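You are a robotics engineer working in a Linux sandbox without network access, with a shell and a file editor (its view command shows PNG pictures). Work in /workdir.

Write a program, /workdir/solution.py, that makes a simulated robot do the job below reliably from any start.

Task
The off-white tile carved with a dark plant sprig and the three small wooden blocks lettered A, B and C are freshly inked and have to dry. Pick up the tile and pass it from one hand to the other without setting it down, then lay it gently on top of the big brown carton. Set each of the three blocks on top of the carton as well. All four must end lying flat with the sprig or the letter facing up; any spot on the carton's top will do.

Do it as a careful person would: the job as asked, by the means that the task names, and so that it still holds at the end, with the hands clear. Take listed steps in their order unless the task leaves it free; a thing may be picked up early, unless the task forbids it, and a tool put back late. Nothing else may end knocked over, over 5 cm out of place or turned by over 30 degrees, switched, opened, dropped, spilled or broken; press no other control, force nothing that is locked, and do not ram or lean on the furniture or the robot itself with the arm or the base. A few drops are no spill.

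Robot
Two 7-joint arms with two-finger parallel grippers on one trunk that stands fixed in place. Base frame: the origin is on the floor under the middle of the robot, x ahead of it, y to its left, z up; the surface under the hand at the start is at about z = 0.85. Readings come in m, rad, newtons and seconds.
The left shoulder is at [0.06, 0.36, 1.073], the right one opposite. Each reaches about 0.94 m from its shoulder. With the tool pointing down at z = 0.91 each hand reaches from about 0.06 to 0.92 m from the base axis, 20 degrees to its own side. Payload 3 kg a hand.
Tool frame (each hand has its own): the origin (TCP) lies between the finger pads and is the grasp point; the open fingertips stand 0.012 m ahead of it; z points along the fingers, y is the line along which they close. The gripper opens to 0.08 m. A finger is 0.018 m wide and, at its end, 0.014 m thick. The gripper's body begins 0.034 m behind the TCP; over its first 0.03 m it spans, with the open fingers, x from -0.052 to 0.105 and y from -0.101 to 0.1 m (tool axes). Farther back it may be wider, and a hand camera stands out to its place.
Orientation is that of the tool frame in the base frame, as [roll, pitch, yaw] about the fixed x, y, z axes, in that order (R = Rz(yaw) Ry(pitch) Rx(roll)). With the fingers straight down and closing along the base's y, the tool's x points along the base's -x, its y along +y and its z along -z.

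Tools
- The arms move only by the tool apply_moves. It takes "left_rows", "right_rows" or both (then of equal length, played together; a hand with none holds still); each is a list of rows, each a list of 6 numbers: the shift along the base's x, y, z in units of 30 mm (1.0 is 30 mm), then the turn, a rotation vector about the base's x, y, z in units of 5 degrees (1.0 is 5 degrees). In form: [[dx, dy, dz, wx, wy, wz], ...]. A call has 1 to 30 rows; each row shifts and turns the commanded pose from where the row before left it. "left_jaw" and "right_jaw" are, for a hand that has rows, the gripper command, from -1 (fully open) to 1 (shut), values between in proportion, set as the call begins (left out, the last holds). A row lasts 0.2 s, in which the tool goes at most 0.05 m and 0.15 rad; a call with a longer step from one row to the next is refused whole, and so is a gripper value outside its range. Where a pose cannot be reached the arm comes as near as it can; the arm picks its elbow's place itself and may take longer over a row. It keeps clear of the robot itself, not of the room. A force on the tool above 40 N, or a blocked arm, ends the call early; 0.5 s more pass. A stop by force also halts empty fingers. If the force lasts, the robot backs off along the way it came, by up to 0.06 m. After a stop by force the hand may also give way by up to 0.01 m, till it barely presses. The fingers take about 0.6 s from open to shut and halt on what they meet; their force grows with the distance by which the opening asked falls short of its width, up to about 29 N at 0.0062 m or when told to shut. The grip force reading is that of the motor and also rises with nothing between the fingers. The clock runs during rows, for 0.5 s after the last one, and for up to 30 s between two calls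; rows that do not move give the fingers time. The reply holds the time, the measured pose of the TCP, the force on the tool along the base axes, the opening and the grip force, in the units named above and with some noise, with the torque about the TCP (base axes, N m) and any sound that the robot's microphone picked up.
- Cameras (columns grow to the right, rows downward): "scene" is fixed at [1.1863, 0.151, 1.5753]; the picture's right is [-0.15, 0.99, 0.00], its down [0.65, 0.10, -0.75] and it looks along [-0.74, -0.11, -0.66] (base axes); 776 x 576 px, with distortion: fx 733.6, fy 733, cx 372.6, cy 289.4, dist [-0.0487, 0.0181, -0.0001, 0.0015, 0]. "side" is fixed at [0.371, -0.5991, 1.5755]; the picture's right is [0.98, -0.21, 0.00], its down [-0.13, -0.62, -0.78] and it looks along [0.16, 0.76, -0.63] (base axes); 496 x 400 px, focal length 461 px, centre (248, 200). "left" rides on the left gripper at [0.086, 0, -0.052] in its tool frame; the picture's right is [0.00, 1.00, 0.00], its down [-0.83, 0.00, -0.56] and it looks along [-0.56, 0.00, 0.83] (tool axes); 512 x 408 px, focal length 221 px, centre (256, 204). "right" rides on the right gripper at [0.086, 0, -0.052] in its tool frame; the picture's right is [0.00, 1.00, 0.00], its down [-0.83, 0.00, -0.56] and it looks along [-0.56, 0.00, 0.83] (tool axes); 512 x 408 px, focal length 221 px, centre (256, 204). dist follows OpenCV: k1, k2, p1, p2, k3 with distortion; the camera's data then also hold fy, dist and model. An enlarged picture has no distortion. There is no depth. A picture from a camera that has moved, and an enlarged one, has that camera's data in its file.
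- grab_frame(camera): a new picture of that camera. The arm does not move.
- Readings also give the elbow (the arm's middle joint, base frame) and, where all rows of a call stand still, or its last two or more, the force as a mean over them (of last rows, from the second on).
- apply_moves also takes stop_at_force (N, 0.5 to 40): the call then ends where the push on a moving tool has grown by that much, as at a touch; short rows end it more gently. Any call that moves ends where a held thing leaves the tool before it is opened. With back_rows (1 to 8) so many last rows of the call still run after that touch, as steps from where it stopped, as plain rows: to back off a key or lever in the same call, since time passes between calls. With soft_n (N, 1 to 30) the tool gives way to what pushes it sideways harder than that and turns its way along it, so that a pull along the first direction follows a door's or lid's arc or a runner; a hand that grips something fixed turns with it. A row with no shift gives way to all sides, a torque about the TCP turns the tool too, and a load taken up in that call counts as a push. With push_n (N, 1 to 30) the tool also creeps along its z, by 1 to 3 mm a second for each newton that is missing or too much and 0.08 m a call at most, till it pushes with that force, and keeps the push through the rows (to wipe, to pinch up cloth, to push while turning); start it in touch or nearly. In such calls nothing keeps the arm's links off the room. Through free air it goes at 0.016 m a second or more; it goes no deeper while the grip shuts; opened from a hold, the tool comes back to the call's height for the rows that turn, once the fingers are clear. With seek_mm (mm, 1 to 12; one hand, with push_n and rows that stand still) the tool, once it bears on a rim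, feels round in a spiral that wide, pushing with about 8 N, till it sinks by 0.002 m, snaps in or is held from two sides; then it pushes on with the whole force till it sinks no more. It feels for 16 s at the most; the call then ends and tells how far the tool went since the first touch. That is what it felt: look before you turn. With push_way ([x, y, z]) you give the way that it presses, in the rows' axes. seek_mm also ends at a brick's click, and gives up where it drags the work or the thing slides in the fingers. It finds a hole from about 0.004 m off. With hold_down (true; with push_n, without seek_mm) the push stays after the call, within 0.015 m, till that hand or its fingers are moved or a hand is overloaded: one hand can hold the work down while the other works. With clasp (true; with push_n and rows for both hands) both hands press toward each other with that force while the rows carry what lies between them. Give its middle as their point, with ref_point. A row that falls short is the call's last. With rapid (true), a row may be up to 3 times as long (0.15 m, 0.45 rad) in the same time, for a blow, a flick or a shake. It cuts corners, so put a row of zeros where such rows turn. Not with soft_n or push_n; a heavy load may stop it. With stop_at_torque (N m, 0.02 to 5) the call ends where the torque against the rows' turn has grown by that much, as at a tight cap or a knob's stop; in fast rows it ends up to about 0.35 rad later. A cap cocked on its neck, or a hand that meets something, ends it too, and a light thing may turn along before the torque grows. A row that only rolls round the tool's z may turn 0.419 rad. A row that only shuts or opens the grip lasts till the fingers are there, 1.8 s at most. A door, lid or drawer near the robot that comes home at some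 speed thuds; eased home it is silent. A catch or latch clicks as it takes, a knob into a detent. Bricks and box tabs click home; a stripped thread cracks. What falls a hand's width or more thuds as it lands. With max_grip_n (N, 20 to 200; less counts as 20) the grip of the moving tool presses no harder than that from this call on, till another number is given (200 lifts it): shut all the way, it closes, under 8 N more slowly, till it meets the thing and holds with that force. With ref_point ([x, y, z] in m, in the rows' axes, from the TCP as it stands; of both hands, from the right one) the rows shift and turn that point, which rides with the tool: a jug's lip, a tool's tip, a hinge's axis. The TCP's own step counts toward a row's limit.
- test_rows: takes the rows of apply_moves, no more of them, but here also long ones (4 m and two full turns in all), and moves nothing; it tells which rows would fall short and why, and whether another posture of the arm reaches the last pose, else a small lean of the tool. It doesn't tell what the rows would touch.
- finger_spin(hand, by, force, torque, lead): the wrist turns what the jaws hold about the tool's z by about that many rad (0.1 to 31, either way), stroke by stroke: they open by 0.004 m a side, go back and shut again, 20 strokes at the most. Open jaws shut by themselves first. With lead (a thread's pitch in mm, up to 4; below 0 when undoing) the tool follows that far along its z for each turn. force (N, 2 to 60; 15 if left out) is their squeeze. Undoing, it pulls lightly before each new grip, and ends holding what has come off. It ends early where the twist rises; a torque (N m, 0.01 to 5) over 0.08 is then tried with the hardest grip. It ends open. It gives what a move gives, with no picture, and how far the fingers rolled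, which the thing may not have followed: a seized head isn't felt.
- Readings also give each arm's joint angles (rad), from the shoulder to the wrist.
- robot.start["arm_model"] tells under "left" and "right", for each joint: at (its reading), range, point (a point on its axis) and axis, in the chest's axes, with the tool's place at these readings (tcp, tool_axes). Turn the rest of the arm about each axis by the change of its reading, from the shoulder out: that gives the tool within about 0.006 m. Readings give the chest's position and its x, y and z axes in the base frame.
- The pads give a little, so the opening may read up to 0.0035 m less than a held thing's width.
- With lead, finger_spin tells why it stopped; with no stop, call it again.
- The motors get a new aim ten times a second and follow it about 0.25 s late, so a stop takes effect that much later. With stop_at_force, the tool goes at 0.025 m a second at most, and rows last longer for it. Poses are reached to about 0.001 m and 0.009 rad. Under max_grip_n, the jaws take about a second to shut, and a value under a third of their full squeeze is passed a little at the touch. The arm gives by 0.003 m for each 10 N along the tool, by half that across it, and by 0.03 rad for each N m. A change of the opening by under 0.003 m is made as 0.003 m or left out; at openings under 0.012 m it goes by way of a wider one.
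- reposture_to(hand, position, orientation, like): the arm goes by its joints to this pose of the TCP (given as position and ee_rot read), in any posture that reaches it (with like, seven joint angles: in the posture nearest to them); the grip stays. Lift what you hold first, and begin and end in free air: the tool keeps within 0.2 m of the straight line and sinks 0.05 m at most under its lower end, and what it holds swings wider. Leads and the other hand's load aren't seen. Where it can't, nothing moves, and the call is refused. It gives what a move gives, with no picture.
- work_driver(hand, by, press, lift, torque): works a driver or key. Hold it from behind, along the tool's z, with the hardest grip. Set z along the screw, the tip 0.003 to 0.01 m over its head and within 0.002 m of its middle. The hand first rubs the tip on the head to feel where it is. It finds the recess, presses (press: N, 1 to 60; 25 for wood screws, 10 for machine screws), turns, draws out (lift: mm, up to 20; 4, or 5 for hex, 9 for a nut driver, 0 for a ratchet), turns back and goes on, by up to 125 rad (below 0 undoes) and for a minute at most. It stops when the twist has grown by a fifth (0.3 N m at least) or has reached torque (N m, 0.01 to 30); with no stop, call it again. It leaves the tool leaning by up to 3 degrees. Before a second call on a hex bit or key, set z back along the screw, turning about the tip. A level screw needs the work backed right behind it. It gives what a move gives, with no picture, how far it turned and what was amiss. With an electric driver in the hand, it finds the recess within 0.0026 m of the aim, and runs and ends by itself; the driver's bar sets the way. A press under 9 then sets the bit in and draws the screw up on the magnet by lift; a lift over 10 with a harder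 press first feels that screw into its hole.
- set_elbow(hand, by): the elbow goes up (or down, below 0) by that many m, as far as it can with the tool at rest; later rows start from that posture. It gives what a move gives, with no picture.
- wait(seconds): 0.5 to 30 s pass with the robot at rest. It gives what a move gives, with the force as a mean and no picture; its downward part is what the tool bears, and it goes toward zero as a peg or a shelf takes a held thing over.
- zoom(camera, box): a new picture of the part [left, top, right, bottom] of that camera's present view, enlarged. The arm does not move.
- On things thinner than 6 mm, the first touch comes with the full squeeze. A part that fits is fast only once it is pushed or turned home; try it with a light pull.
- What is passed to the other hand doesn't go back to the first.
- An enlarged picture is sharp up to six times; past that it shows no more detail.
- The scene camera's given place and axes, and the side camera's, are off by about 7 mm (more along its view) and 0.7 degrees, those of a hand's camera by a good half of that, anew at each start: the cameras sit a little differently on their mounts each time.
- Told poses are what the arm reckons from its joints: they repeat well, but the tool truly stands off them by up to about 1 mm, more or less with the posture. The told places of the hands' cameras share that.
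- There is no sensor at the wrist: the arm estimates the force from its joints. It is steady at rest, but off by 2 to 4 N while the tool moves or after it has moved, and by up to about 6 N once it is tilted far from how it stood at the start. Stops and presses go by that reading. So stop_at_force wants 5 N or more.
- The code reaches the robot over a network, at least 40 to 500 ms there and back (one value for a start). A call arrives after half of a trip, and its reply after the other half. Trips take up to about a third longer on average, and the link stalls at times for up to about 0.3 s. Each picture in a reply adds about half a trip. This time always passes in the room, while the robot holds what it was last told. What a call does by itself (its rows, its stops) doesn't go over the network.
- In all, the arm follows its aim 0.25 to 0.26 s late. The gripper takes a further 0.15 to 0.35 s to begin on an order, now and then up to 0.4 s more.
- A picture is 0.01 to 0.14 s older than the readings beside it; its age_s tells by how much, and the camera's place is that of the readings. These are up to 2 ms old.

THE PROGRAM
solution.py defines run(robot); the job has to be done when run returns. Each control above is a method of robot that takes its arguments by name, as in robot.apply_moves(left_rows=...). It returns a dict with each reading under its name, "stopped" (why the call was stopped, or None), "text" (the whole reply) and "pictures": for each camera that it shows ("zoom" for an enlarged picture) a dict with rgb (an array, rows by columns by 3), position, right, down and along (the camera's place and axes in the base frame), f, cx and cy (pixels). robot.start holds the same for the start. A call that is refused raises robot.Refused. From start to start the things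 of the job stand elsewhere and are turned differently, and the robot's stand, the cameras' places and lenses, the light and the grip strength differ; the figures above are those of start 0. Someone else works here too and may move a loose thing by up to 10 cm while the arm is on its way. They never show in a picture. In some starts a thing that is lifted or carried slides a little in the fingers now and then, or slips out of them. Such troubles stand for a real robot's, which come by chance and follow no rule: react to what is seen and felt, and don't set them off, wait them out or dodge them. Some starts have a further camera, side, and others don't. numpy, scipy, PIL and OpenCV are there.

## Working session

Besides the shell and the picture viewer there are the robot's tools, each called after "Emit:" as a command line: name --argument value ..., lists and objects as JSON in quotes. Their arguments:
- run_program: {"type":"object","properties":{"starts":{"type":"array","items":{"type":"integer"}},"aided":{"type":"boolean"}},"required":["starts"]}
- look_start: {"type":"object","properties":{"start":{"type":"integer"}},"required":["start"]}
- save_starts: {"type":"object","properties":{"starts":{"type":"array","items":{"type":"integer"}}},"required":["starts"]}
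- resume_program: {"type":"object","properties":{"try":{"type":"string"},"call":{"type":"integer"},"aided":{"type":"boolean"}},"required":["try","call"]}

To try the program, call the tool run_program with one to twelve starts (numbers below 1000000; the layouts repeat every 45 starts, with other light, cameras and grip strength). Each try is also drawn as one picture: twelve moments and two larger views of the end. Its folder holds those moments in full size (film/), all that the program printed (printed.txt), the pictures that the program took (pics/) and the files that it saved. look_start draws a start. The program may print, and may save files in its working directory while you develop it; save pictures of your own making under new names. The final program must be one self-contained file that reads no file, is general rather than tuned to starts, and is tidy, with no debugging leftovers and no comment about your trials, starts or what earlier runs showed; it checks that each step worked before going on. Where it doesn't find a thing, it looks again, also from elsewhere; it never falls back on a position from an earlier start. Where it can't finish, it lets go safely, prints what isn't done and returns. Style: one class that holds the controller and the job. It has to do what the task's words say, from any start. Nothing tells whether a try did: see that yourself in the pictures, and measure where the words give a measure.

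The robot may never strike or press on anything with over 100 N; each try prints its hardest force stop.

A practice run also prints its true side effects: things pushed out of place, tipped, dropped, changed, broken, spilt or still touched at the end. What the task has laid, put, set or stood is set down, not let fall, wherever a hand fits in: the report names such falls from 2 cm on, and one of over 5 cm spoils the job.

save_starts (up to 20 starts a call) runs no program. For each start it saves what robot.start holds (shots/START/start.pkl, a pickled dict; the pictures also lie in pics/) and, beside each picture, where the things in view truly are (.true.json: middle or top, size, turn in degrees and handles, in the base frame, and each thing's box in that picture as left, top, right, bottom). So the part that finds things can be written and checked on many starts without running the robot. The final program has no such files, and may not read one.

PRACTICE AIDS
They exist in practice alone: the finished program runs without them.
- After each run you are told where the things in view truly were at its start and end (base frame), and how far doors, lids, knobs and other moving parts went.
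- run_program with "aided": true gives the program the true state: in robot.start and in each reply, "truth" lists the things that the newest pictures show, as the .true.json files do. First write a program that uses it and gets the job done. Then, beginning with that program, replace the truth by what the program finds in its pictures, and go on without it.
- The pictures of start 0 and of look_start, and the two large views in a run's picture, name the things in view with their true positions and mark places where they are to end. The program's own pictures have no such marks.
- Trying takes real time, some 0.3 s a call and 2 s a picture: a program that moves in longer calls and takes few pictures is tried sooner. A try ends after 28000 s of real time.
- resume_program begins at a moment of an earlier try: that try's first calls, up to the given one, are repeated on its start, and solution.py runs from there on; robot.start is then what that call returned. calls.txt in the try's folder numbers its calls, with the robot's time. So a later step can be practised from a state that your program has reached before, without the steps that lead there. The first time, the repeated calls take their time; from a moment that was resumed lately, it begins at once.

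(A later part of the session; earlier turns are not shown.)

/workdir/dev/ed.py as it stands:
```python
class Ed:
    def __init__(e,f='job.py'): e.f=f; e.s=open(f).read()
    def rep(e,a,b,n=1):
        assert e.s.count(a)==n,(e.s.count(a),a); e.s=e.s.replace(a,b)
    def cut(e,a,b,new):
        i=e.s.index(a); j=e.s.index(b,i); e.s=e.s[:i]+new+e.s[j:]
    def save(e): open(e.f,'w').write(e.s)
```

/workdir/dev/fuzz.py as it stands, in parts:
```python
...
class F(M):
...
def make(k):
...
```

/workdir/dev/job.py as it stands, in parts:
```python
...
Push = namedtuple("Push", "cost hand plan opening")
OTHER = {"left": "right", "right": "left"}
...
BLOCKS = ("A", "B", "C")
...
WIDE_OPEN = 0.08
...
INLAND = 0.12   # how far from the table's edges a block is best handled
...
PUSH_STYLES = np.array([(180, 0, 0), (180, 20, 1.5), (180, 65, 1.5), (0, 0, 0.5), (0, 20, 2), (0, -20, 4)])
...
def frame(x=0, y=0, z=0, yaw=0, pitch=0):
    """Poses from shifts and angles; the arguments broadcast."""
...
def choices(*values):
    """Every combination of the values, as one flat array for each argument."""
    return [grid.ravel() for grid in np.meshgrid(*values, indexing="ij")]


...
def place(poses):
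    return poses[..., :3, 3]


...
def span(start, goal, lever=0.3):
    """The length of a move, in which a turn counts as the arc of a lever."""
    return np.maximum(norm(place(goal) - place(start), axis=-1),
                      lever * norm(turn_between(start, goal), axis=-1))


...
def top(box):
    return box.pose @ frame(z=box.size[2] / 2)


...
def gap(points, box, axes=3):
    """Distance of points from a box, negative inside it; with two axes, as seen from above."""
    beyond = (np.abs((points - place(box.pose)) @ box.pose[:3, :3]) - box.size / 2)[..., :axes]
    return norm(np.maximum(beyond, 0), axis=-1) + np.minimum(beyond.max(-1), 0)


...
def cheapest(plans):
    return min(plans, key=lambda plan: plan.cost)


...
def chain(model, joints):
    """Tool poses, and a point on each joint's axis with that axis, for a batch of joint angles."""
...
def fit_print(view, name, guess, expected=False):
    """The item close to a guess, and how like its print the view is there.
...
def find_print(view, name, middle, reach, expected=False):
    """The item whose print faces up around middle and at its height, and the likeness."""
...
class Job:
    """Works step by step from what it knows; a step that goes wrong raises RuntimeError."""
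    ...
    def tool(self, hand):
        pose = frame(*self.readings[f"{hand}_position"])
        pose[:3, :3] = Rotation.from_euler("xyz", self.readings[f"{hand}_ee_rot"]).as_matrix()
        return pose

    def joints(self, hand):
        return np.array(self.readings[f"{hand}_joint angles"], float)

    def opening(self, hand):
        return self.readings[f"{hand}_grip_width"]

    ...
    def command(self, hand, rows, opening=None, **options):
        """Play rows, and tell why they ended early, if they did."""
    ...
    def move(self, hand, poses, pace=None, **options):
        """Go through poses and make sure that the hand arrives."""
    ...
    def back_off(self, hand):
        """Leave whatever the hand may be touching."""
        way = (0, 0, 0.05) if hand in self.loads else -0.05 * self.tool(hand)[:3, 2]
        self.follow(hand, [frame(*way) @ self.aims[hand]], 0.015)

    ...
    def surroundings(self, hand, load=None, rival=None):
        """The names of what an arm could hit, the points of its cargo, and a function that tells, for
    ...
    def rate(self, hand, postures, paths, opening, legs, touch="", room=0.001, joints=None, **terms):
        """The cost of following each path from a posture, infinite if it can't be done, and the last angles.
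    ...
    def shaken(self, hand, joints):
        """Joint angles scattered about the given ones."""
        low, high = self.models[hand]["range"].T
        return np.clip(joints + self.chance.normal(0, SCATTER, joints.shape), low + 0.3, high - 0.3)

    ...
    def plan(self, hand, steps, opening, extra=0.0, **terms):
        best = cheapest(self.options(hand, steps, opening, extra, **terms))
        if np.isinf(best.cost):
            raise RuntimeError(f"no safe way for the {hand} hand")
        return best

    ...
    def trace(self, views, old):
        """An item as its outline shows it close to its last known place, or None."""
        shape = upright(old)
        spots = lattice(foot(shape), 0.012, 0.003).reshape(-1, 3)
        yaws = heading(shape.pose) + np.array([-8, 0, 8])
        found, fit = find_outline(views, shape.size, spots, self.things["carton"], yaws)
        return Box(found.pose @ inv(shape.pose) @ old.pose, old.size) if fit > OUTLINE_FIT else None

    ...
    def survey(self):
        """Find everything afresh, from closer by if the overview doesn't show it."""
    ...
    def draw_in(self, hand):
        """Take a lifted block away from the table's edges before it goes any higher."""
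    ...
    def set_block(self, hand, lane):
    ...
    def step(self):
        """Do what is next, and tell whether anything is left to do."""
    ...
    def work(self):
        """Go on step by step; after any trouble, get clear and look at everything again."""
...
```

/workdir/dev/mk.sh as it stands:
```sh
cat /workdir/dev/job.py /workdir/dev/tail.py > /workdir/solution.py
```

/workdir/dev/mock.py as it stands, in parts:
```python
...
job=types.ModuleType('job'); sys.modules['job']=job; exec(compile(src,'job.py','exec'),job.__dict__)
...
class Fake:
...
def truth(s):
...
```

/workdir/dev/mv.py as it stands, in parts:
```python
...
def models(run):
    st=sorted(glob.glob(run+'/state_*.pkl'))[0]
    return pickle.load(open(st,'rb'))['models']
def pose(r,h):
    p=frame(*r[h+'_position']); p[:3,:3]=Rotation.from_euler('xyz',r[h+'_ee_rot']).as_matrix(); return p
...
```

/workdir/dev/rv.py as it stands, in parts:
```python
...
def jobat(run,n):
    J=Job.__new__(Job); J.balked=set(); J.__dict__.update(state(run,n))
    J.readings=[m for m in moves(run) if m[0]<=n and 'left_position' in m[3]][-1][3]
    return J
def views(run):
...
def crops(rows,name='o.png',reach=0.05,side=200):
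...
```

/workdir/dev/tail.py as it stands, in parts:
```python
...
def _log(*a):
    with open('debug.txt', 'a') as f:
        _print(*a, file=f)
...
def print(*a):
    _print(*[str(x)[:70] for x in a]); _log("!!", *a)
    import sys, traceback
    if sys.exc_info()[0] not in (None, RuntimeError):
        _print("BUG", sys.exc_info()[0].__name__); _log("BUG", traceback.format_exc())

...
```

```bash
cd /workdir/dev; cat > /tmp/e.py <<'E'
from ed import Ed
e=Ed()
e.rep('(2, 0, -1.5))','(2, 0, -1.75))')
e.rep('dict.fromkeys(BLOCKS, 0.86)','dict.fromkeys(BLOCKS, 0.87)')
e.rep('''        pushes = [Push(plan.cost + (hand == "right"), hand, plan, opening[plan.choice]) for hand in OTHER
''','''        bias = {"left": 0, "right": 50 if "tile" in self.placed else 1}  # it stays with the hand that took it
        pushes = [Push(plan.cost + bias[hand], hand, plan, opening[plan.choice]) for hand in OTHER
''')
e.save()
E
PYTHONPATH=.:$PYTHONPATH python /tmp/e.py; awk 'length>110' job.py; cat > tin.py <<'E'
import os; os.environ['TILE']='1'
from fuzz import *
def tin(k):
    d,th,sh=truth(k); rb=Fake(d); rb.aim={}; rb.inside={}; J=F(rb); rb.J=J; J.th=th; J.sh=sh; J.log=[]; J.J_tr=[]; J.rng=np.random.default_rng(k)
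    out=[]; job.print=(lambda *a: out.append(' '.join(map(str,a)))); t0=time.time(); job.PATIENCE=5
    po=J.push_options
    def f(s,g,c):
        r=po(s,g,c)
        if 'tile' in J.placed: p=cheapest(r); J.log.append(f'[{p.cost:.1f} s{p.plan.choice%len(PUSH_STYLES)}]')
        return r
    J.push_options=f
    try: J.work()
    except StopIteration: pass
    i=[j for j,x in enumerate(J.log) if x.startswith('lay')]
    return f'{k} c({th["carton"].pose[0,3]:.2f},{th["carton"].pose[1,3]:.2f}) '+' '.join(J.log[i[0] if i else 0:])+' | '+'; '.join(f'{o[:50]} x{out.count(o)}' for o in dict.fromkeys(out))
if __name__=='__main__':
    from multiprocessing import Pool
    with Pool(2) as p:
        for r in p.imap(tin,list(map(int,sys.argv[1:])) or range(45)): print(r,flush=True)
E
time python tin.py
```

```text
0 c(0.73,-0.13) lay(-86,41) [4.6 s3] ~rR2 L in16 | 
1 c(0.78,-0.17) lay(-94,39) [5.1 s4] ~rR2 L in18 | 
2 c(0.78,-0.14) lay(-82,41) [5.8 s4] L in20 | 
3 c(0.82,-0.17) P P234/31 r:tile(-9) l:tile(165) | Trouble: no safe way for the right arm to change i x5; Trouble: no safe way for the left hand x1; Not on the carton as asked: tile, A, B, C x1
4 c(0.84,-0.18) lay(-87,30) [4.8 s4] ~rR2 L in19 | 
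5 c(0.72,-0.15) lay(-90,39) [3.9 s3] ~rR2 L in15 | 
6 c(0.70,-0.14) lay(-89,37) [4.0 s3] ~rR2 L in16 | 
7 c(0.82,-0.17) lay(-85,39) [5.8 s4] ~rR2 L in13 | 
8 c(0.83,-0.17) lay(-101,30) [4.8 s4] ~rR2 L in17 | 
9 c(0.77,-0.15) lay(-85,30) [3.7 s3] ~rR2 L in16 | 
10 c(0.78,-0.16) lay(-71,30) [4.8 s3] L in8 | 
11 c(0.77,-0.16) lay(-72,30) [4.1 s3] L in17 | 
12 c(0.81,-0.17) lay(-91,30) [4.8 s4] L in14 | 
13 c(0.73,-0.17) lay(-111,41) [7.2 s4] L ~l4 in15 | 
14 c(0.80,-0.15) lay(-75,30) [4.8 s3] ~rR2 L in7 | 
15 c(0.82,-0.15) lay(-90,39) [5.1 s4] ~rR2 L in14 | 
16 c(0.85,-0.16) lay(-84,43) [5.7 s2] ~rR2 L in12 | 
17 c(0.71,-0.30) lay(-64,51) [5.2 s2] L in18 | 
18 c(0.82,-0.20) lay(-83,30) [4.9 s4] L in17 | 
19 c(0.87,-0.17) lay(-92,43) [6.4 s2] ~rR2 L in12 | 
20 c(0.79,-0.16) lay(-80,39) [5.1 s4] ~rR2 L in17 | 
21 c(0.67,-0.30) lay(-68,43) [4.7 s2] L in21 | 
22 c(0.83,-0.12) lay(-85,39) [8.0 s2] L ~l3 in12 | 
23 c(0.77,-0.17) lay(-108,30) [3.8 s3] ~rR2 L in15 | 
24 c(0.82,-0.11) lay(-95,30) [4.4 s3] ~rR2 L in14 | 
25 c(0.87,-0.21) lay(-89,30) [53.4 s0] R in12 | 
26 c(0.80,-0.10) lay(-86,30) [3.7 s3] ~rR2 L in14 | 
27 c(0.71,-0.32) lay(-61,37) [53.2 s0] R in19 | 
28 c(0.87,-0.15) lay(-90,30) [4.8 s4] ~rR2 L in15 | 
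29 c(0.76,-0.26) lay(-60,32) [4.7 s4] L in18 | 
30 c(0.83,-0.16) lay(-100,39) [5.3 s2] ~rR2 L in11 | 
31 c(0.82,-0.17) lay(-102,30) [4.8 s4] ~rR2 L in19 | 
32 c(0.79,-0.17) lay(-87,30) [4.8 s3] ~rR2 L in6 | 
33 c(0.82,-0.18) lay(-97,43) [5.6 s4] ~rR2 L in18 | 
34 c(0.80,-0.08) lay(-93,30) [3.6 s3] ~rR4 L in17 | 
35 c(0.77,-0.17) lay(-108,39) [5.9 s4] L in18 | 
36 c(0.79,-0.17) lay(-85,37) [5.3 s4] L in20 | 
37 c(0.71,-0.13) lay(-86,30) [3.6 s3] L in16 | 
38 c(0.81,-0.08) lay(-89,30) [3.6 s3] ~rR2 L in13 | 
39 c(0.78,-0.18) lay(-95,30) [4.7 s4] L in16 | 
40 c(0.82,-0.15) lay(-90,37) [5.2 s4] L in16 | 
41 c(0.71,-0.18) lay(-103,30) [3.6 s3] L in16 | 
42 c(0.80,-0.12) lay(-89,30) [3.9 s3] ~rR2 L in13 | 
43 c(0.84,-0.18) lay(-88,30) [4.8 s4] ~rR2 L in13 | 
44 c(0.81,-0.17) lay(-84,37) [5.3 s4] L in20 | 
real	4m58.030s
user	9m38.391s
sys	0m1.713s
```

```bash
cd /workdir/dev; cat > /tmp/g.py <<'E'
import os; os.environ['TILE']='1'
from fuzz import *
def setup(k):
    d,th,sh=truth(k); rb=Fake(d); rb.aim={}; rb.inside={}; J=F(rb); rb.J=J; J.th=th; J.sh=sh; J.log=[]; J.J_tr=[]; J.rng=np.random.default_rng(k); return J,rb
for J,rb in (setup(3),make(40),make(120)):
    J.survey(); ps=J.plan_swing
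    def f(hand,posture):
        try: return ps(hand,posture)
        except RuntimeError:
            start,(names,_,cl)=J.joints(hand),J.surroundings(hand); names=list(names)+['arm']
            print('start',start,'goal',posture); print('right',place(J.tool('right')),'left',place(J.tool('left')),'goal',place(chain(J.models[hand],posture[None])[0]))
            limit=np.minimum(0.03,cl(np.array([start,posture]),WIDE_OPEN).min(0)-0.001)
            print('tight',[(b,names[k],round(limit[b,k],3)) for b,k in np.argwhere(limit<0.03)])
            middle=(start+posture)/2; vias=np.vstack([middle,J.shaken(hand,np.linspace(middle,J.resting[hand],600))])
            ways=np.hstack([np.linspace(start,vias,30,axis=1),np.linspace(vias,posture,30,axis=1)])
            tracks=place(chain(J.models[hand],ways.reshape(-1,7))[0]).reshape(len(ways),-1,3); L=norm(np.diff(tracks,axis=1),axis=2).sum(1)
            c=collections.Counter()
            for w,l in zip(ways,L):
                bad=np.argwhere(cl(w,WIDE_OPEN)<=limit)
                c[('long ' if l>L.min()+0.8 else '')+(f'{bad[0][0]//10} {names[bad[0][2]]}' if len(bad) else 'ok')]+=1
            print(L.min(),c.most_common(12)); raise
    J.plan_swing=f
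    for i in range(8):
        try: J.step()
        except RuntimeError as e: print(e); break
        except StopIteration: break
    print(J.log)
E
PYTHONPATH=.:$PYTHONPATH python /tmp/g.py | cut -c1-420
```

```text
start [ 0.391 -0.128  1.143  2.402 -1.515  1.461  0.777] goal [-0.495  0.365  1.041  1.303 -0.314  1.644  0.492]
right [0.27 0.1  1.12] left [0.422 0.087 1.12 ] goal [[ 0.649 -0.172  1.253]]
tight []
0.5016080330219796 [('0 tile', 272), ('long 0 tile', 194), ('long 0 arm', 57), ('0 arm', 24), ('long 0 fixed', 20), ('1 fixed', 10), ('long 1 fixed', 8), ('1 arm', 7), ('long 3 arm', 2), ('2 arm', 2), ('long 2 fixed', 2), ('2 fixed', 1)]
no safe way for the right arm to change its posture
['P', 'P234/31', 'r:tile(-9)', 'l:tile(165)']
start [ 0.562 -0.094  0.982  2.402 -1.535  1.495  0.778] goal [-0.26   0.278  0.751  1.316 -0.189  1.619  0.462]
right [0.27 0.1  1.12] left [0.411 0.136 1.12 ] goal [[ 0.64  -0.148  1.253]]
tight []
0.4764021965960337 [('0 tile', 269), ('long 0 tile', 209), ('long 0 arm', 49), ('long 0 fixed', 21), ('0 arm', 14), ('1 arm', 13), ('1 fixed', 9), ('long 1 fixed', 9), ('2 arm', 2), ('long 2 fixed', 2), ('1 tile', 1), ('long 3 arm', 1)]
no safe way for the right arm to change its posture
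['P', 'P179/24', 'r:tile(-9)', 'l:tile(-135)']
start [ 0.583 -0.09   0.962  2.401 -1.538  1.499  0.779] goal [-0.337  0.33   0.82   1.272 -0.24   1.638  0.439]
right [0.27 0.1  1.12] left [0.422 0.091 1.12 ] goal [[ 0.657 -0.175  1.253]]
tight []
0.5076912746202226 [('0 tile', 274), ('long 0 tile', 197), ('long 0 arm', 53), ('long 0 fixed', 24), ('0 arm', 20), ('1 fixed', 10), ('long 1 fixed', 9), ('1 arm', 7), ('2 arm', 2), ('2 fixed', 1), ('long 3 arm', 1), ('0 fixed', 1)]
no safe way for the right arm to change its posture
['P', 'P174/28', 'r:tile(-2)', 'l:tile(170)']
```

```bash
cd /workdir/dev; cat > /tmp/e.py <<'E'
from ed import Ed
e=Ed()
e.cut('    def draw_in(self, hand):','    def set_block(self','')
e.rep('''        self.draw_in(hand)
''','''        self.sidestep(hand, lambda spots: 20 * np.maximum(INLAND + gap(spots, self.things["table"], 2), 0))
''')
e.rep('''    def rest(self, *hands):
''','''    def sidestep(self, hand, price):
        """Shift a hand on its level, as far as that pays, to a place with a lower price."""
        goals = frame(*choices(*[np.linspace(-0.12, 0.12, 9)] * 2)) @ self.aims[hand]
        cost, _ = self.rate(hand, np.tile(self.joints(hand), (len(goals), 1)), goals[:, None],
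                            np.full(len(goals), self.opening(hand)), 1)
        cost += price(place(goals)) + 8 * span(self.aims[hand], goals)
        if np.isfinite(cost.min()) and span(self.aims[hand], goals[cost.argmin()]) > 0.01:
            self.move(hand, [goals[cost.argmin()]])

    def rest(self, *hands):
''')
e.rep('''        self.back_off("right")
        self.command("left", [[0] * 6])
''','''        self.back_off("right")
        self.command("left", [[0] * 6])
        self.sidestep("right", lambda spots: 30 * spots[:, 1])
''')
e.save()
E
PYTHONPATH=.:$PYTHONPATH python /tmp/e.py; awk 'length>110' job.py; PYTHONPATH=.:$PYTHONPATH python /tmp/g.py | cut -c1-420; python tin.py 3 26 25 27
```

```text
['P', 'P234/31', 'r:tile(-9)', 'l:tile(165)', 'lay(-98,30)', 'L', 'in17']
['P', 'P179/24', 'r:tile(-9)', 'l:tile(-135)', 'lay(-86,30)', 'L', 'in17']
['P', 'P174/28', 'r:tile(-2)', 'l:tile(170)', 'lay(-97,30)', 'L', 'in18']
3 c(0.82,-0.17) lay(-98,30) [4.7 s4] L in17 | 
26 c(0.80,-0.10) lay(-86,30) [3.7 s3] L in14 | 
25 c(0.87,-0.21) lay(-89,30) [7.7 s2] L ~l5 in7 | 
27 c(0.71,-0.32) lay(-61,37) [53.2 s0] R in19 | 
```

```bash
cd /workdir/dev; cat > /tmp/g.py <<'E'
import tin,job,numpy as np
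job.PUSH_STYLES=tin.PUSH_STYLES=np.vstack([job.PUSH_STYLES,[(180,45,1.5),(180,80,2),(0,40,2.5)]])
from multiprocessing import Pool
with Pool(2) as p:
    for r in p.imap(tin.tin,[25,27,17,21,22,13,19,16,30,14]): print(r,flush=True)
E
PYTHONPATH=.:$PYTHONPATH python /tmp/g.py | cut -c1-420
```

```text
25 c(0.87,-0.21) lay(-89,30) [5.3 s8] L in12 | 
27 c(0.71,-0.32) lay(-61,37) [6.1 s6] L in19 | 
17 c(0.71,-0.30) lay(-64,51) [5.1 s2] L in18 | 
21 c(0.67,-0.30) lay(-68,43) [4.7 s2] L in21 | 
22 c(0.83,-0.12) lay(-85,39) [8.1 s2] L ~l2 in12 | 
13 c(0.73,-0.17) lay(-111,41) [7.2 s4] L ~l3 in15 | 
19 c(0.87,-0.17) lay(-92,43) [5.8 s8] L in20 | 
16 c(0.85,-0.16) lay(-84,43) [5.7 s2] L in12 | 
30 c(0.83,-0.16) lay(-100,39) [5.3 s2] L in11 | 
14 c(0.80,-0.15) lay(-75,30) [4.8 s3] L in7 | 
```

```bash
cd /workdir/dev; cat > /tmp/e.py <<'E'
from ed import Ed
e=Ed()
e.rep('''PUSH_STYLES = np.array([(180, 0, 0), (180, 20, 1.5), (180, 65, 1.5), (0, 0, 0.5), (0, 20, 2), (0, -20, 4)])
''','''PUSH_STYLES = np.array([(180, 0, 0), (180, 20, 1.5), (180, 45, 3), (180, 65, 1.5),
                        (0, -20, 4), (0, 0, 0.5), (0, 20, 2), (0, 40, 3.5)])
''')
e.save()
E
PYTHONPATH=.:$PYTHONPATH python /tmp/e.py; cat >> tail.py <<'E'
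_po = Job.push_options
def _po2(self, *a):
    r = _po(self, *a)
    p = cheapest(r)
    _log(f"    style {p.hand} {PUSH_STYLES[p.plan.choice % len(PUSH_STYLES)]} {p.cost:.1f}")
    return r
Job.push_options = _po2
E
sh mk.sh; cp job.py job_v9.py; tail -30 tail.py | head -24
```

```text
        f = getattr(self._r, k)
        def g(**a):
            r = f(**a); self.n += 1
            keep = {x: r[x] for x in r if x.endswith(("angles", "position", "ee_rot", "width")) or x in ("time", "stopped")}
            with open("moves.pkl", "ab") as out:
                _pickle.dump((self.n, k, a, keep, r["text"] if k != "grab_frame" else ""), out)
            if k == "grab_frame":
                for t in r.get("truth") or []:
                    if t["name"] in ("lino block", "type block") and (t.get("tilt") or 0) > 3:
                        _log("    TRUE tilted", t["name"], t["centre"], t["yaw"], t.get("tilt"))
            if k == "apply_moves" and "left the" in (r["stopped"] or ""):
                h = "left" if "left_rows" in a else "right"
                _log("    SLIP", self.n, h, np.round(r[h + "_position"], 3), np.round(r[h + "_ee_rot"], 2), r["stopped"][:20], "of", len(a[h + "_rows"]), np.round(a[h + "_rows"][min(int(r["stopped"].split()[3]), len(a[h + "_rows"])) - 1], 2))
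            return r
        return g
_step = Job.step
def _step2(self):
    _pickle.dump({k: v for k, v in self.__dict__.items() if k not in ("robot", "readings", "faults")} | {"things": {k: tuple(v) for k, v in self.things.items()}, "trunk": [tuple(b) for b in self.trunk], "keep_out": tuple(self.keep_out), "sheets": [tuple(b) for b in self.sheets]}, open(f"state_{self.robot.n}.pkl", "wb"))
    _log(f"  (call {self.robot.n})")
    return _step(self)
Job.step = _step2
def run(robot):
    Job(_Spy(robot)).work()
_po = Job.push_options
```

Emit:
run_program --starts '[295,297,289,287,291,292,283,286,273,284,280,302]'

```text
start 295: the program ran to its end; ended at 558 s after 229 calls; force stops 0; side effects: none; picture: runs/034_start295/film.png
truly, at the start (base frame, m): lino block middle [0.414, 0.232, 0.856], turned 8.0 degrees; stock carton middle [0.87, -0.206, 0.95], turned 91.0 degrees; type block middle [0.671, 0.098, 0.862], turned 83.0 degrees; type block middle [0.49, 0.03, 0.862], turned 75.0 degrees; type block middle [0.568, 0.031, 0.862], turned 35.0 degrees; etching paper middle [0.66, -0.16, 0.85], its own corners [[0.585, -0.255, 0.85], [0.735, -0.255, 0.85], [0.735, -0.065, 0.85], [0.585, -0.065, 0.85]], 100% lying open; edition book middle [0.45, -0.18, 0.859], turned 0.0 degrees
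truly, at the end (base frame, m): lino block middle [0.86, -0.172, 1.056], turned 14.0 degrees; stock carton middle [0.87, -0.205, 0.95], turned 91.0 degrees; type block middle [0.775, -0.221, 1.062], turned 1.0 degrees; type block middle [0.819, -0.296, 1.062], turned 90.0 degrees; type block middle [0.758, -0.134, 1.062], turned 0.0 degrees
truly, parts that move: paper table etching paper drawer slides from 0 (shut) to 381 (open) mm: 0 at the start, 0 to 0 on the way, 0 at the end; paper table blotters drawer slides from 0 (shut) to 381 (open) mm: 0 at the start, 0 to 0 on the way, 0 at the end; easel ledge slides from 0 (shut) to 400 (open) mm: -0 at the start, -0 to -0 on the way, -0 at the end; paper table white mounts drawer slides from 0 (shut) to 381 (open) mm: 0 at the start, 0 to 0 on the way, 0 at the end; paper table cream mounts drawer slides from 0 (shut) to 381 (open) mm: 0 at the start, 0 to 0 on the way, 0 at the end
Trouble: C slipped out of the right hand
C doesn't lie with its print up
Trouble: A slipped out of the right hand
C doesn't lie with its print up
Trouble: C slipped out of the left hand
C doesn't lie with its print up
C doesn't lie with its print up
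All four lie on the carton.

start 297: the program ran to its end; ended at 718 s after 271 calls; force stops 0; side effects: none; picture: runs/034_start297/film.png
truly, at the start (base frame, m): lino block middle [0.711, 0.131, 0.856], turned 157.0 degrees; stock carton middle [0.712, -0.317, 0.95], turned 144.0 degrees; type block middle [0.813, 0.04, 0.862], turned -102.0 degrees; type block middle [0.569, 0.079, 0.862], turned 42.0 degrees; type block middle [0.701, 0.319, 0.862], turned -151.0 degrees; etching paper middle [0.601, -0.191, 0.85], its own corners [[0.481, -0.205, 0.85], [0.587, -0.311, 0.85], [0.721, -0.177, 0.85], [0.615, -0.071, 0.85]], 100% lying open; edition book middle [0.438, -0.057, 0.859], turned -45.0 degrees; etching paper middle [0.467, -0.057, 0.85], its own corners [[0.346, -0.071, 0.85], [0.453, -0.177, 0.85], [0.587, -0.042, 0.85], [0.481, 0.064, 0.85]], 100% lying open
truly, at the end (base frame, m): lino block middle [0.714, -0.241, 1.056], turned -120.0 degrees; stock carton middle [0.712, -0.317, 0.95], turned 145.0 degrees; type block middle [0.706, -0.398, 1.062], turned -150.0 degrees; type block middle [0.62, -0.337, 1.062], turned -30.0 degrees; type block middle [0.777, -0.352, 1.062], turned 150.0 degrees
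truly, parts that move: paper table etching paper drawer slides from 0 (shut) to 381 (open) mm: 0 at the start, 0 to 0 on the way, 0 at the end; paper table blotters drawer slides from 0 (shut) to 381 (open) mm: 0 at the start, 0 to 0 on the way, 0 at the end; paper table white mounts drawer slides from 0 (shut) to 381 (open) mm: 0 at the start, 0 to 0 on the way, 0 at the end; paper table cream mounts drawer slides from 0 (shut) to 381 (open) mm: 0 at the start, 0 to 0 on the way, 0 at the end
Trouble: C doesn't show where it was
Trouble: C slipped out of the right hand
C doesn't lie with its print up
Trouble: C slipped out of the left hand
C doesn't lie with its print up
C doesn't lie with its print up
Trouble: C slipped out of the left hand
Trouble: C doesn't show where it was
All four lie on the carton.

start 289: the program ran to its end; ended at 301 s after 129 calls; force stops 0; side effects: none; picture: runs/034_start289/film.png
truly, at the start (base frame, m): lino block middle [0.559, 0.108, 0.856], turned 104.0 degrees; stock carton middle [0.87, -0.171, 0.95], turned 73.0 degrees; type block middle [0.678, 0.045, 0.862], turned -153.0 degrees; type block middle [0.632, -0.023, 0.862], turned 83.0 degrees; type block middle [0.621, 0.251, 0.862], turned -66.0 degrees; etching paper middle [0.66, -0.16, 0.85], its own corners [[0.585, -0.255, 0.85], [0.735, -0.255, 0.85], [0.735, -0.065, 0.85], [0.585, -0.065, 0.85]], 100% lying open; edition book middle [0.45, -0.18, 0.859], turned 0.0 degrees; etching paper middle [0.47, -0.16, 0.85], its own corners [[0.395, -0.255, 0.85], [0.545, -0.255, 0.85], [0.545, -0.065, 0.85], [0.395, -0.065, 0.85]], 100% lying open
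truly, at the end (base frame, m): lino block middle [0.815, -0.112, 1.056], turned 179.0 degrees; stock carton middle [0.868, -0.172, 0.95], turned 74.0 degrees; type block middle [0.857, -0.233, 1.062], turned -90.0 degrees; type block middle [0.767, -0.221, 1.062], turned 60.0 degrees; type block middle [0.908, -0.168, 1.062], turned -90.0 degrees
truly, parts that move: paper table etching paper drawer slides from 0 (shut) to 381 (open) mm: 0 at the start, 0 to 0 on the way, 0 at the end; paper table blotters drawer slides from 0 (shut) to 381 (open) mm: 0 at the start, 0 to 0 on the way, 0 at the end; paper table white mounts drawer slides from 0 (shut) to 381 (open) mm: 0 at the start, 0 to 0 on the way, 0 at the end; paper table cream mounts drawer slides from 0 (shut) to 381 (open) mm: 0 at the start, 0 to 0 on the way, 0 at the end; easel ledge slides from 0 (shut) to 400 (open) mm: -0 at the start, -0 to -0 on the way, -0 at the end
Trouble: the left hand was stopped: stopped in row 5 (left hand): the 
All four lie on the carton.

start 287: the program ran to its end; ended at 257 s after 122 calls; force stops 0; side effects: none; picture: runs/034_start287/film.png
truly, at the start (base frame, m): lino block middle [0.58, 0.177, 0.856], turned -47.0 degrees; stock carton middle [0.706, -0.298, 0.95], turned 141.0 degrees; type block middle [0.706, -0.04, 0.862], turned -168.0 degrees; type block middle [0.77, 0.218, 0.862], turned 105.0 degrees; type block middle [0.711, 0.151, 0.862], turned -41.0 degrees; etching paper middle [0.601, -0.191, 0.85], its own corners [[0.481, -0.205, 0.85], [0.587, -0.311, 0.85], [0.721, -0.177, 0.85], [0.615, -0.071, 0.85]], 100% lying open
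truly, at the end (base frame, m): lino block middle [0.745, -0.239, 1.056], turned 36.0 degrees; stock carton middle [0.706, -0.299, 0.95], turned 141.0 degrees; type block middle [0.71, -0.388, 1.062], turned 150.0 degrees; type block middle [0.63, -0.249, 1.062], turned 150.0 degrees; type block middle [0.629, -0.323, 1.062], turned -89.0 degrees
truly, parts that move: paper table etching paper drawer slides from 0 (shut) to 381 (open) mm: 0 at the start, 0 to 0 on the way, 0 at the end; paper table blotters drawer slides from 0 (shut) to 381 (open) mm: 0 at the start, 0 to 0 on the way, 0 at the end; paper table white mounts drawer slides from 0 (shut) to 381 (open) mm: 0 at the start, 0 to 0 on the way, 0 at the end; easel ledge slides from 0 (shut) to 400 (open) mm: -0 at the start, -0 to -0 on the way, -0 at the end
All four lie on the carton.

start 291: the program ran to its end; ended at 331 s after 154 calls; force stops 0; side effects: none; picture: runs/034_start291/film.png
truly, at the start (base frame, m): lino block middle [0.733, 0.172, 0.856], turned -39.0 degrees; stock carton middle [0.668, -0.296, 0.95], turned -143.0 degrees; type block middle [0.647, 0.084, 0.862], turned -131.0 degrees; type block middle [0.581, 0.007, 0.862], turned 131.0 degrees; type block middle [0.697, 0.321, 0.862], turned 50.0 degrees; etching paper middle [0.601, -0.191, 0.85], its own corners [[0.481, -0.205, 0.85], [0.587, -0.311, 0.85], [0.721, -0.176, 0.85], [0.615, -0.07, 0.85]], 100% lying open; edition book middle [0.438, -0.056, 0.859], turned -45.0 degrees; etching paper middle [0.467, -0.056, 0.85], its own corners [[0.347, -0.071, 0.85], [0.453, -0.177, 0.85], [0.587, -0.042, 0.85], [0.481, 0.064, 0.85]], 100% lying open
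truly, at the end (base frame, m): lino block middle [0.633, -0.236, 1.056], turned 38.0 degrees; stock carton middle [0.669, -0.296, 0.95], turned -143.0 degrees; type block middle [0.745, -0.321, 1.062], turned 120.0 degrees; type block middle [0.672, -0.373, 1.062], turned 90.0 degrees; type block middle [0.554, -0.26, 1.062], turned 61.0 degrees
truly, parts that move: paper table etching paper drawer slides from 0 (shut) to 381 (open) mm: 0 at the start, 0 to 0 on the way, 0 at the end; paper table blotters drawer slides from 0 (shut) to 381 (open) mm: 0 at the start, 0 to 0 on the way, 0 at the end; easel ledge slides from 0 (shut) to 400 (open) mm: -0 at the start, -0 to -0 on the way, -0 at the end; paper table white mounts drawer slides from 0 (shut) to 381 (open) mm: 0 at the start, 0 to 0 on the way, 0 at the end; paper table cream mounts drawer slides from 0 (shut) to 381 (open) mm: 0 at the start, 0 to 0 on the way, 0 at the end
Trouble: the left hand was stopped: stopped in row 5 (left hand): the 
All four lie on the carton.

start 292: the program ran to its end; ended at 326 s after 153 calls; force stops 0; side effects: none; picture: runs/034_start292/film.png
truly, at the start (base frame, m): lino block middle [0.366, 0.256, 0.856], turned 34.0 degrees; stock carton middle [0.831, -0.123, 0.95], turned -10.0 degrees; type block middle [0.448, 0.108, 0.862], turned 144.0 degrees; type block middle [0.62, 0.316, 0.862], turned -26.0 degrees; type block middle [0.55, 0.258, 0.862], turned -85.0 degrees
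truly, at the end (base frame, m): lino block middle [0.829, -0.075, 1.056], turned 129.0 degrees; stock carton middle [0.831, -0.123, 0.95], turned -10.0 degrees; type block middle [0.76, -0.016, 1.062], turned 1.0 degrees; type block middle [0.863, -0.199, 1.062], turned -90.0 degrees; type block middle [0.747, -0.164, 1.062], turned 150.0 degrees
truly, parts that move: paper table etching paper drawer slides from 0 (shut) to 381 (open) mm: 0 at the start, 0 to 0 on the way, 0 at the end; paper table blotters drawer slides from 0 (shut) to 381 (open) mm: 0 at the start, 0 to 0 on the way, 0 at the end; paper table white mounts drawer slides from 0 (shut) to 381 (open) mm: 0 at the start, 0 to 0 on the way, 0 at the end; easel ledge slides from 0 (shut) to 400 (open) mm: -0 at the start, -0 to -0 on the way, -0 at the end
Trouble: the right hand didn't get hold of A
All four lie on the carton.

start 283: the program ran to its end; ended at 310 s after 150 calls; force stops 0; side effects: none; picture: runs/034_start283/film.png
truly, at the start (base frame, m): lino block middle [0.371, 0.185, 0.856], turned 17.0 degrees; stock carton middle [0.728, -0.171, 0.95], turned 159.0 degrees; type block middle [0.449, 0.061, 0.862], turned -137.0 degrees; type block middle [0.611, 0.125, 0.862], turned 176.0 degrees; type block middle [0.475, 0.213, 0.862], turned 99.0 degrees; edition book middle [0.4, -0.18, 0.859], turned 0.0 degrees; etching paper middle [0.42, -0.16, 0.85], its own corners [[0.345, -0.255, 0.85], [0.495, -0.255, 0.85], [0.495, -0.065, 0.85], [0.345, -0.065, 0.85]], 100% lying open; etching paper middle [0.61, -0.16, 0.85], its own corners [[0.535, -0.255, 0.85], [0.685, -0.255, 0.85], [0.685, -0.065, 0.85], [0.535, -0.065, 0.85]], 100% lying open
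truly, at the end (base frame, m): lino block middle [0.734, -0.124, 1.056], turned 23.0 degrees; stock carton middle [0.729, -0.172, 0.95], turned 159.0 degrees; type block middle [0.663, -0.217, 1.062], turned 180.0 degrees; type block middle [0.61, -0.229, 1.062], turned 150.0 degrees; type block middle [0.643, -0.145, 1.062], turned 150.0 degrees
truly, parts that move: paper table etching paper drawer slides from 0 (shut) to 381 (open) mm: 0 at the start, 0 to 0 on the way, 0 at the end; paper table blotters drawer slides from 0 (shut) to 381 (open) mm: 0 at the start, 0 to 0 on the way, 0 at the end; easel ledge slides from 0 (shut) to 400 (open) mm: -0 at the start, -0 to -0 on the way, -0 at the end; paper table white mounts drawer slides from 0 (shut) to 381 (open) mm: 0 at the start, 0 to 0 on the way, 0 at the end; paper table cream mounts drawer slides from 0 (shut) to 381 (open) mm: 0 at the start, 0 to 0 on the way, 0 at the end
Trouble: A slipped out of the right hand
Trouble: B slipped out of the right hand
All four lie on the carton.

start 286: the program ran to its end; ended at 352 s after 136 calls; force stops 0; side effects: none; picture: runs/034_start286/film.png
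truly, at the start (base frame, m): lino block middle [0.406, 0.081, 0.856], turned -36.0 degrees; stock carton middle [0.851, -0.163, 0.95], turned 171.0 degrees; type block middle [0.632, 0.142, 0.862], turned 96.0 degrees; type block middle [0.412, 0.221, 0.862], turned 154.0 degrees; type block middle [0.56, 0.149, 0.862], turned -84.0 degrees; etching paper middle [0.61, -0.16, 0.85], its own corners [[0.535, -0.255, 0.85], [0.685, -0.255, 0.85], [0.685, -0.065, 0.85], [0.535, -0.065, 0.85]], 100% lying open; etching paper middle [0.42, -0.16, 0.85], its own corners [[0.345, -0.255, 0.85], [0.495, -0.255, 0.85], [0.495, -0.065, 0.85], [0.345, -0.065, 0.85]], 100% lying open; edition book middle [0.4, -0.18, 0.859], turned 0.0 degrees
truly, at the end (base frame, m): lino block middle [0.807, -0.113, 1.056], turned 4.0 degrees; stock carton middle [0.851, -0.163, 0.95], turned 171.0 degrees; type block middle [0.906, -0.194, 1.062], turned 91.0 degrees; type block middle [0.793, -0.235, 1.062], turned 90.0 degrees; type block middle [0.865, -0.262, 1.062], turned 60.0 degrees
truly, parts that move: paper table etching paper drawer slides from 0 (shut) to 381 (open) mm: 0 at the start, 0 to 0 on the way, 0 at the end; paper table blotters drawer slides from 0 (shut) to 381 (open) mm: 0 at the start, 0 to 0 on the way, 0 at the end; paper table white mounts drawer slides from 0 (shut) to 381 (open) mm: 0 at the start, 0 to 0 on the way, 0 at the end; paper table cream mounts drawer slides from 0 (shut) to 381 (open) mm: 0 at the start, 0 to 0 on the way, 0 at the end
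Trouble: the left hand was stopped: stopped in row 4 (left hand): the 
All four lie on the carton.

start 273: the program ran to its end; ended at 266 s after 127 calls; force stops 0; side effects: none; picture: runs/034_start273/film.png
truly, at the start (base frame, m): lino block middle [0.364, 0.251, 0.856], turned 65.0 degrees; stock carton middle [0.818, -0.172, 0.95], turned 82.0 degrees; type block middle [0.643, 0.283, 0.862], turned 91.0 degrees; type block middle [0.564, 0.109, 0.862], turned 121.0 degrees; type block middle [0.502, 0.038, 0.862], turned -63.0 degrees; edition book middle [0.4, -0.18, 0.859], turned 0.0 degrees; etching paper middle [0.42, -0.16, 0.85], its own corners [[0.345, -0.255, 0.85], [0.495, -0.255, 0.85], [0.495, -0.065, 0.85], [0.345, -0.065, 0.85]], 100% lying open; etching paper middle [0.61, -0.16, 0.85], its own corners [[0.535, -0.255, 0.85], [0.685, -0.255, 0.85], [0.685, -0.065, 0.85], [0.535, -0.065, 0.85]], 100% lying open
truly, at the end (base frame, m): lino block middle [0.747, -0.121, 1.056], turned 172.0 degrees; stock carton middle [0.817, -0.172, 0.95], turned 82.0 degrees; type block middle [0.858, -0.151, 1.062], turned 61.0 degrees; type block middle [0.801, -0.234, 1.062], turned 90.0 degrees; type block middle [0.726, -0.24, 1.062], turned -89.0 degrees
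truly, parts that move: paper table etching paper drawer slides from 0 (shut) to 381 (open) mm: 0 at the start, 0 to 0 on the way, 0 at the end; paper table blotters drawer slides from 0 (shut) to 381 (open) mm: 0 at the start, 0 to 0 on the way, 0 at the end; paper table white mounts drawer slides from 0 (shut) to 381 (open) mm: 0 at the start, 0 to 0 on the way, 0 at the end; paper table cream mounts drawer slides from 0 (shut) to 381 (open) mm: 0 at the start, 0 to 0 on the way, 0 at the end; easel ledge slides from 0 (shut) to 400 (open) mm: -0 at the start, -0 to -0 on the way, -0 at the end
Trouble: C doesn't show where it was
All four lie on the carton.

start 284: the program ran to its end; ended at 313 s after 136 calls; force stops 0; side effects: none; picture: runs/034_start284/film.png
truly, at the start (base frame, m): lino block middle [0.386, 0.05, 0.856], turned -90.0 degrees; stock carton middle [0.796, -0.148, 0.95], turned 105.0 degrees; type block middle [0.59, 0.276, 0.862], turned -148.0 degrees; type block middle [0.517, 0.082, 0.862], turned 108.0 degrees; type block middle [0.487, 0.26, 0.862], turned -166.0 degrees; etching paper middle [0.61, -0.16, 0.85], its own corners [[0.535, -0.255, 0.85], [0.685, -0.255, 0.85], [0.685, -0.065, 0.85], [0.535, -0.065, 0.85]], 100% lying open; etching paper middle [0.42, -0.16, 0.85], its own corners [[0.345, -0.255, 0.85], [0.495, -0.255, 0.85], [0.495, -0.065, 0.85], [0.345, -0.065, 0.85]], 100% lying open; edition book middle [0.4, -0.18, 0.859], turned 0.0 degrees
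truly, at the end (base frame, m): lino block middle [0.704, -0.119, 1.056], turned 13.0 degrees; stock carton middle [0.796, -0.148, 0.95], turned 105.0 degrees; type block middle [0.802, -0.205, 1.062], turned -179.0 degrees; type block middle [0.733, -0.239, 1.062], turned 90.0 degrees; type block middle [0.796, -0.069, 1.062], turned 1.0 degrees
truly, parts that move: paper table etching paper drawer slides from 0 (shut) to 381 (open) mm: 0 at the start, 0 to 0 on the way, 0 at the end; paper table blotters drawer slides from 0 (shut) to 381 (open) mm: 0 at the start, 0 to 0 on the way, 0 at the end; paper table white mounts drawer slides from 0 (shut) to 381 (open) mm: 0 at the start, 0 to 0 on the way, 0 at the end; paper table cream mounts drawer slides from 0 (shut) to 381 (open) mm: 0 at the start, 0 to 0 on the way, 0 at the end; easel ledge slides from 0 (shut) to 400 (open) mm: -0 at the start, -0 to -0 on the way, -0 at the end
Trouble: the right hand didn't get hold of A
All four lie on the carton.

start 280: the program ran to its end; ended at 276 s after 119 calls; force stops 0; side effects: none; picture: runs/034_start280/film.png
truly, at the start (base frame, m): lino block middle [0.373, 0.067, 0.856], turned 85.0 degrees; stock carton middle [0.778, -0.164, 0.95], turned -71.0 degrees; type block middle [0.528, 0.111, 0.862], turned -8.0 degrees; type block middle [0.494, 0.018, 0.862], turned 86.0 degrees; type block middle [0.368, 0.218, 0.862], turned -162.0 degrees; etching paper middle [0.61, -0.16, 0.85], its own corners [[0.535, -0.255, 0.85], [0.685, -0.255, 0.85], [0.685, -0.065, 0.85], [0.535, -0.065, 0.85]], 100% lying open; edition book middle [0.4, -0.18, 0.859], turned 0.0 degrees; etching paper middle [0.42, -0.16, 0.85], its own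 corners [[0.345, -0.255, 0.85], [0.495, -0.255, 0.85], [0.495, -0.065, 0.85], [0.345, -0.065, 0.85]], 100% lying open; press felt middle [0.792, 0.132, 0.851], its own corners [[0.666, 0.009, 0.851], [0.905, 0.005, 0.851], [0.912, 0.246, 0.851], [0.673, 0.251, 0.851]], 100% lying open
truly, at the end (base frame, m): lino block middle [0.701, -0.144, 1.056], turned -162.0 degrees; stock carton middle [0.778, -0.164, 0.95], turned -71.0 degrees; type block middle [0.801, -0.218, 1.062], turned -60.0 degrees; type block middle [0.732, -0.258, 1.062], turned 121.0 degrees; type block middle [0.8, -0.09, 1.062], turned -28.0 degrees
truly, parts that move: paper table etching paper drawer slides from 0 (shut) to 381 (open) mm: 0 at the start, 0 to 0 on the way, 0 at the end; paper table blotters drawer slides from 0 (shut) to 381 (open) mm: 0 at the start, 0 to 0 on the way, 0 at the end; paper table white mounts drawer slides from 0 (shut) to 381 (open) mm: 0 at the start, 0 to 0 on the way, 0 at the end; paper table cream mounts drawer slides from 0 (shut) to 381 (open) mm: 0 at the start, 0 to 0 on the way, 0 at the end
All four lie on the carton.

start 302: the program ran to its end; ended at 284 s after 115 calls; force stops 0; side effects: none; picture: runs/034_start302/film.png
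truly, at the start (base frame, m): lino block middle [0.448, 0.026, 0.856], turned -85.0 degrees; stock carton middle [0.789, -0.165, 0.95], turned -87.0 degrees; type block middle [0.407, 0.278, 0.862], turned 29.0 degrees; type block middle [0.622, 0.059, 0.862], turned 42.0 degrees; type block middle [0.448, 0.151, 0.862], turned 119.0 degrees; painting middle [0.62, 0.68, 1.015], turned 180.0 degrees; edition book middle [0.4, -0.18, 0.859], turned 0.0 degrees; etching paper middle [0.42, -0.16, 0.85], its own corners [[0.345, -0.255, 0.85], [0.495, -0.255, 0.85], [0.495, -0.065, 0.85], [0.345, -0.065, 0.85]], 100% lying open; etching paper middle [0.61, -0.16, 0.85], its own corners [[0.535, -0.255, 0.85], [0.685, -0.255, 0.85], [0.685, -0.065, 0.85], [0.535, -0.065, 0.85]], 100% lying open; easel ledge middle [0.62, 0.66, 0.914], slid to -0.0 (shut 0.0, open 0.4)
truly, at the end (base frame, m): lino block middle [0.712, -0.143, 1.056], turned -1.0 degrees; stock carton middle [0.788, -0.165, 0.95], turned -87.0 degrees; type block middle [0.795, -0.102, 1.062], turned 151.0 degrees; type block middle [0.798, -0.237, 1.062], turned -30.0 degrees; type block middle [0.712, -0.252, 1.062], turned 91.0 degrees
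truly, parts that move: easel ledge slides from 0 (shut) to 400 (open) mm: -0 at the start, -0 to -0 on the way, -0 at the end; paper table etching paper drawer slides from 0 (shut) to 381 (open) mm: 0 at the start, 0 to 0 on the way, 0 at the end; paper table blotters drawer slides from 0 (shut) to 381 (open) mm: 0 at the start, 0 to 0 on the way, 0 at the end; paper table white mounts drawer slides from 0 (shut) to 381 (open) mm: 0 at the start, 0 to 0 on the way, 0 at the end; paper table cream mounts drawer slides from 0 (shut) to 381 (open) mm: 0 at the start, 0 to 0 on the way, 0 at the end
All four lie on the carton.
```

```bash
cd /workdir/runs; for d in 034_start*; do echo "=== $d $(sed -n '/push_tile_in/,/move_block/p' $d/debug.txt | grep "style\|shove\|!!\|locate\|swing" | cut -c1-60 | tr -s ' ' | tr '\n' ';')"; done; for s in 289 291 286 273 297; do echo "=== $s"; grep -B5 -A0 "Trouble: the left hand\|doesn't show" 034_start$s/debug.txt | cut -c1-200 | grep -v "box@\|^--"; done
```

```text
=== 034_start273  style left [ 0. 20. 2.] 4.7; shove rest=47; style left [ 0. 20. 2.] 4.5; shove rest=0;
=== 034_start280  style left [ 0. 20. 2.] 4.9;[118] swing ['right']; shove rest=50; style left [ 0. 20. 2.] 4.5; shove rest=0;
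=== 034_start283  style left [ 0. 20. 2.] 7.3;[108] swing ['left']; shove rest=0;
=== 034_start284  style left [0. 0. 0.5] 4.6;[114] swing ['right']; shove rest=0;
=== 034_start286  style left [180. 65. 1.5] 5.7; shove rest=0;
=== 034_start287  style left [ 0. 20. 2.] 6.3; shove rest=80; style left [ 0. 20. 2.] 6.4; shove rest=0;
=== 034_start289  style left [ 0. 40. 3.5] 6.7; shove rest=64; style left [180. 65. 1.5] 6.4; shove rest=0;
=== 034_start291  style left [0. 0. 0.5] 4.1; shove rest=43; style left [0. 0. 0.5] 3.7; shove rest=0;
=== 034_start292  style left [ 0. 20. 2.] 5.8; shove rest=78; style left [ 0. 20. 2.] 5.6; shove rest=40; style left [ 0. 20. 2.] 5.4; shove rest=0;
=== 034_start295  style left [180. 65. 1.5] 5.9;[112] swing ['right']; shove rest=0;
=== 034_start297  style left [ 0. 40. 3.5] 6.9; shove rest=59; style left [ 0. 40. 3.5] 6.3; shove rest=0;
=== 034_start302  style left [ 0. 20. 2.] 4.9; shove rest=51; style left [ 0. 20. 2.] 4.6; shove rest=0;
=== 289
    style left [180.   0.   0.] 8.7
[22] push []
    style left [0.  0.  0.5] 7.6
    notice tile (0.5606,0.1071,0.8560,105.8) d=2 L=0.89; A (0.6799,0.0423,0.8615,-154.0) d=1 L=0.96; B unseen; C (0.6220,0.2512,0.8615,-66.5) d=2 L=0.97
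    left {'stop_at_force': 10} open=None -> w=0.0749 at [0.591  0.1559 0.8745] F=[-0.1  0.9  0.5] stop=stopped in row 5 (left hand): the force on the tool changed by as much
!! Trouble: the left hand was stopped: stopped in row 5 (left hand): the force on the tool changed by as much as was asked; the commanded pose now lies on the row's line, as far along as the tool got
=== 291
    style left [180.   0.   0.] 9.3
[22] push []
    style left [180.   0.   0.] 9.4
    notice tile (0.7321,0.1719,0.8560,-38.3) d=4 L=0.94; A unseen; B unseen; C unseen
    left {'stop_at_force': 10} open=None -> w=0.0750 at [0.7888 0.1808 0.8744] F=[0.5 0.  0.8] stop=stopped in row 5 (left hand): the force on the tool changed by as much
!! Trouble: the left hand was stopped: stopped in row 5 (left hand): the force on the tool changed by as much as was asked; the commanded pose now lies on the row's line, as far along as the tool got
=== 286
    style left [180.   0.   0.] 8.3
[26] push []
    style left [180.   0.   0.] 6.4
    notice tile (0.4057,0.0798,0.8560,-35.3) d=1 L=0.94; A (0.6358,0.1423,0.8615,96.0) d=3 L=0.97; B (0.4126,0.2218,0.8615,154.2) d=2 L=0.98; C unseen
    left {'stop_at_force': 10} open=None -> w=0.0751 at [0.462  0.092  0.8745] F=[-1.1  0.2  0.9] stop=stopped in row 4 (left hand): the force on the tool changed by as much
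!! Trouble: the left hand was stopped: stopped in row 4 (left hand): the force on the tool changed by as much as was asked; the commanded pose now lies on the row's line, as far along as the tool got
=== 273
    shove rest=0
    notice tile (0.7502,-0.1199,1.0560,172.4) d=3 L=0.90
  (call 68)
[138] move_block []
    notice C unseen; A unseen; B (0.5650,0.1094,0.8615,120.8) d=3 L=0.95
!! Trouble: C doesn't show where it was
=== 297
    left {} open=0.0712 -> w=0.0712 at [0.6089 0.054  0.8682] F=[ 1.6 -0.3  1.2] stop=
    notice C (0.6093,0.0540,0.8615,89.5) d=1 L=0.97
  (call 121)
[277] move_block []
    notice C unseen
!! Trouble: C doesn't show where it was
    carton (0.7090,-0.3197,0.9500,-34.6); book (0.4378,-0.0565,0.8590,-45.0); table (0.7208,-0.0865,0.4250,-44.9); tile (0.7112,-0.2433,1.0560,-119.4); A (0.7051,-0.4011,1.0615,-150.0); B (0.6189,-0.3
  (call 242)
[637] move_block []
    notice C unseen
!! Trouble: C doesn't show where it was
```

```bash
cd /workdir/dev; for s in 289 291 286 273 297; do grep -A3 "Trouble: the left hand\|doesn't show" ../runs/034_start$s/debug.txt | grep -o "tile (.*" | cut -c1-170; done; cat > /tmp/v.py <<'E'
from rv import *
rows=[]
for run,n0,name in (('034_start273',68,'C'),('034_start297',121,'C'),('034_start297',242,'C')):
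    V=views(run); n=min(k for k in V if k>n0); v=V[n]; J=jobat(run,n0); b=J.things[name]
    box,l=fit_print(v,name,b,True); box2,l2=find_print(v,name,place(top(b)),0.12)
    print(run,n,name,place(b.pose),round(l,2),round(1000*span(box.pose,b.pose,0.06)),round(l2,2),place(box2.pose), None if J.trace([v],b) is None else round(1000*span(J.trace([v],b).pose,b.pose,0.06),1))
    rows.append((v,place(top(b)),f'{run[-3:]} {name} {l:.2f}',b))
crops([rows],side=360,reach=0.12)
E
PYTHONPATH=.:$PYTHONPATH python /tmp/v.py
```

```text
tile (0.5127,0.1208,0.8560,106.8); A (0.6804,0.0435,0.8615,-153.1); B (0.6338,-0.0249,0.8615,82.6); C (0.6228,0.2502,0.8615,-66.6)
tile (0.7865,0.1195,0.8560,-36.8); A (0.6476,0.0883,0.8615,-131.8); B (0.5817,0.0103,0.8615,130.9); C (0.6984,0.3282,0.8615,49.4)
tile (0.4979,0.0568,0.8560,-36.5); A (0.6332,0.1412,0.8615,95.8); B (0.4128,0.2203,0.8615,154.4); C (0.5609,0.1483,0.8615,-84.8)
tile (0.7495,-0.1226,1.0560,172.5); A (0.6431,0.2815,0.8615,90.2); B (0.5628,0.1076,0.8615,120.5); C (0.5770,0.0131,0.8615,-64.2)
tile (0.7106,-0.2434,1.0560,-119.5); A (0.7044,-0.4006,1.0615,-149.6); B (0.6184,-0.3401,1.0615,-29.9); C (0.6075,0.0542,0.8615,89.2)
tile (0.7114,-0.2422,1.0560,-119.3); A (0.7054,-0.3999,1.0615,-149.6); B (0.6191,-0.3393,1.0615,-29.8); C (0.5778,0.0090,0.8615,161.5)
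034_start273 71 C [0.5   0.037 0.862] 0.2 36 0.43 [ 0.463 -0.076  0.862] None
034_start297 124 C [0.609 0.054 0.861] 0.86 1 0.81 [0.608 0.054 0.861] 1.6
034_start297 244 C [0.578 0.008 0.861] 0.82 5 0.84 [0.582 0.011 0.861] 5.1
```

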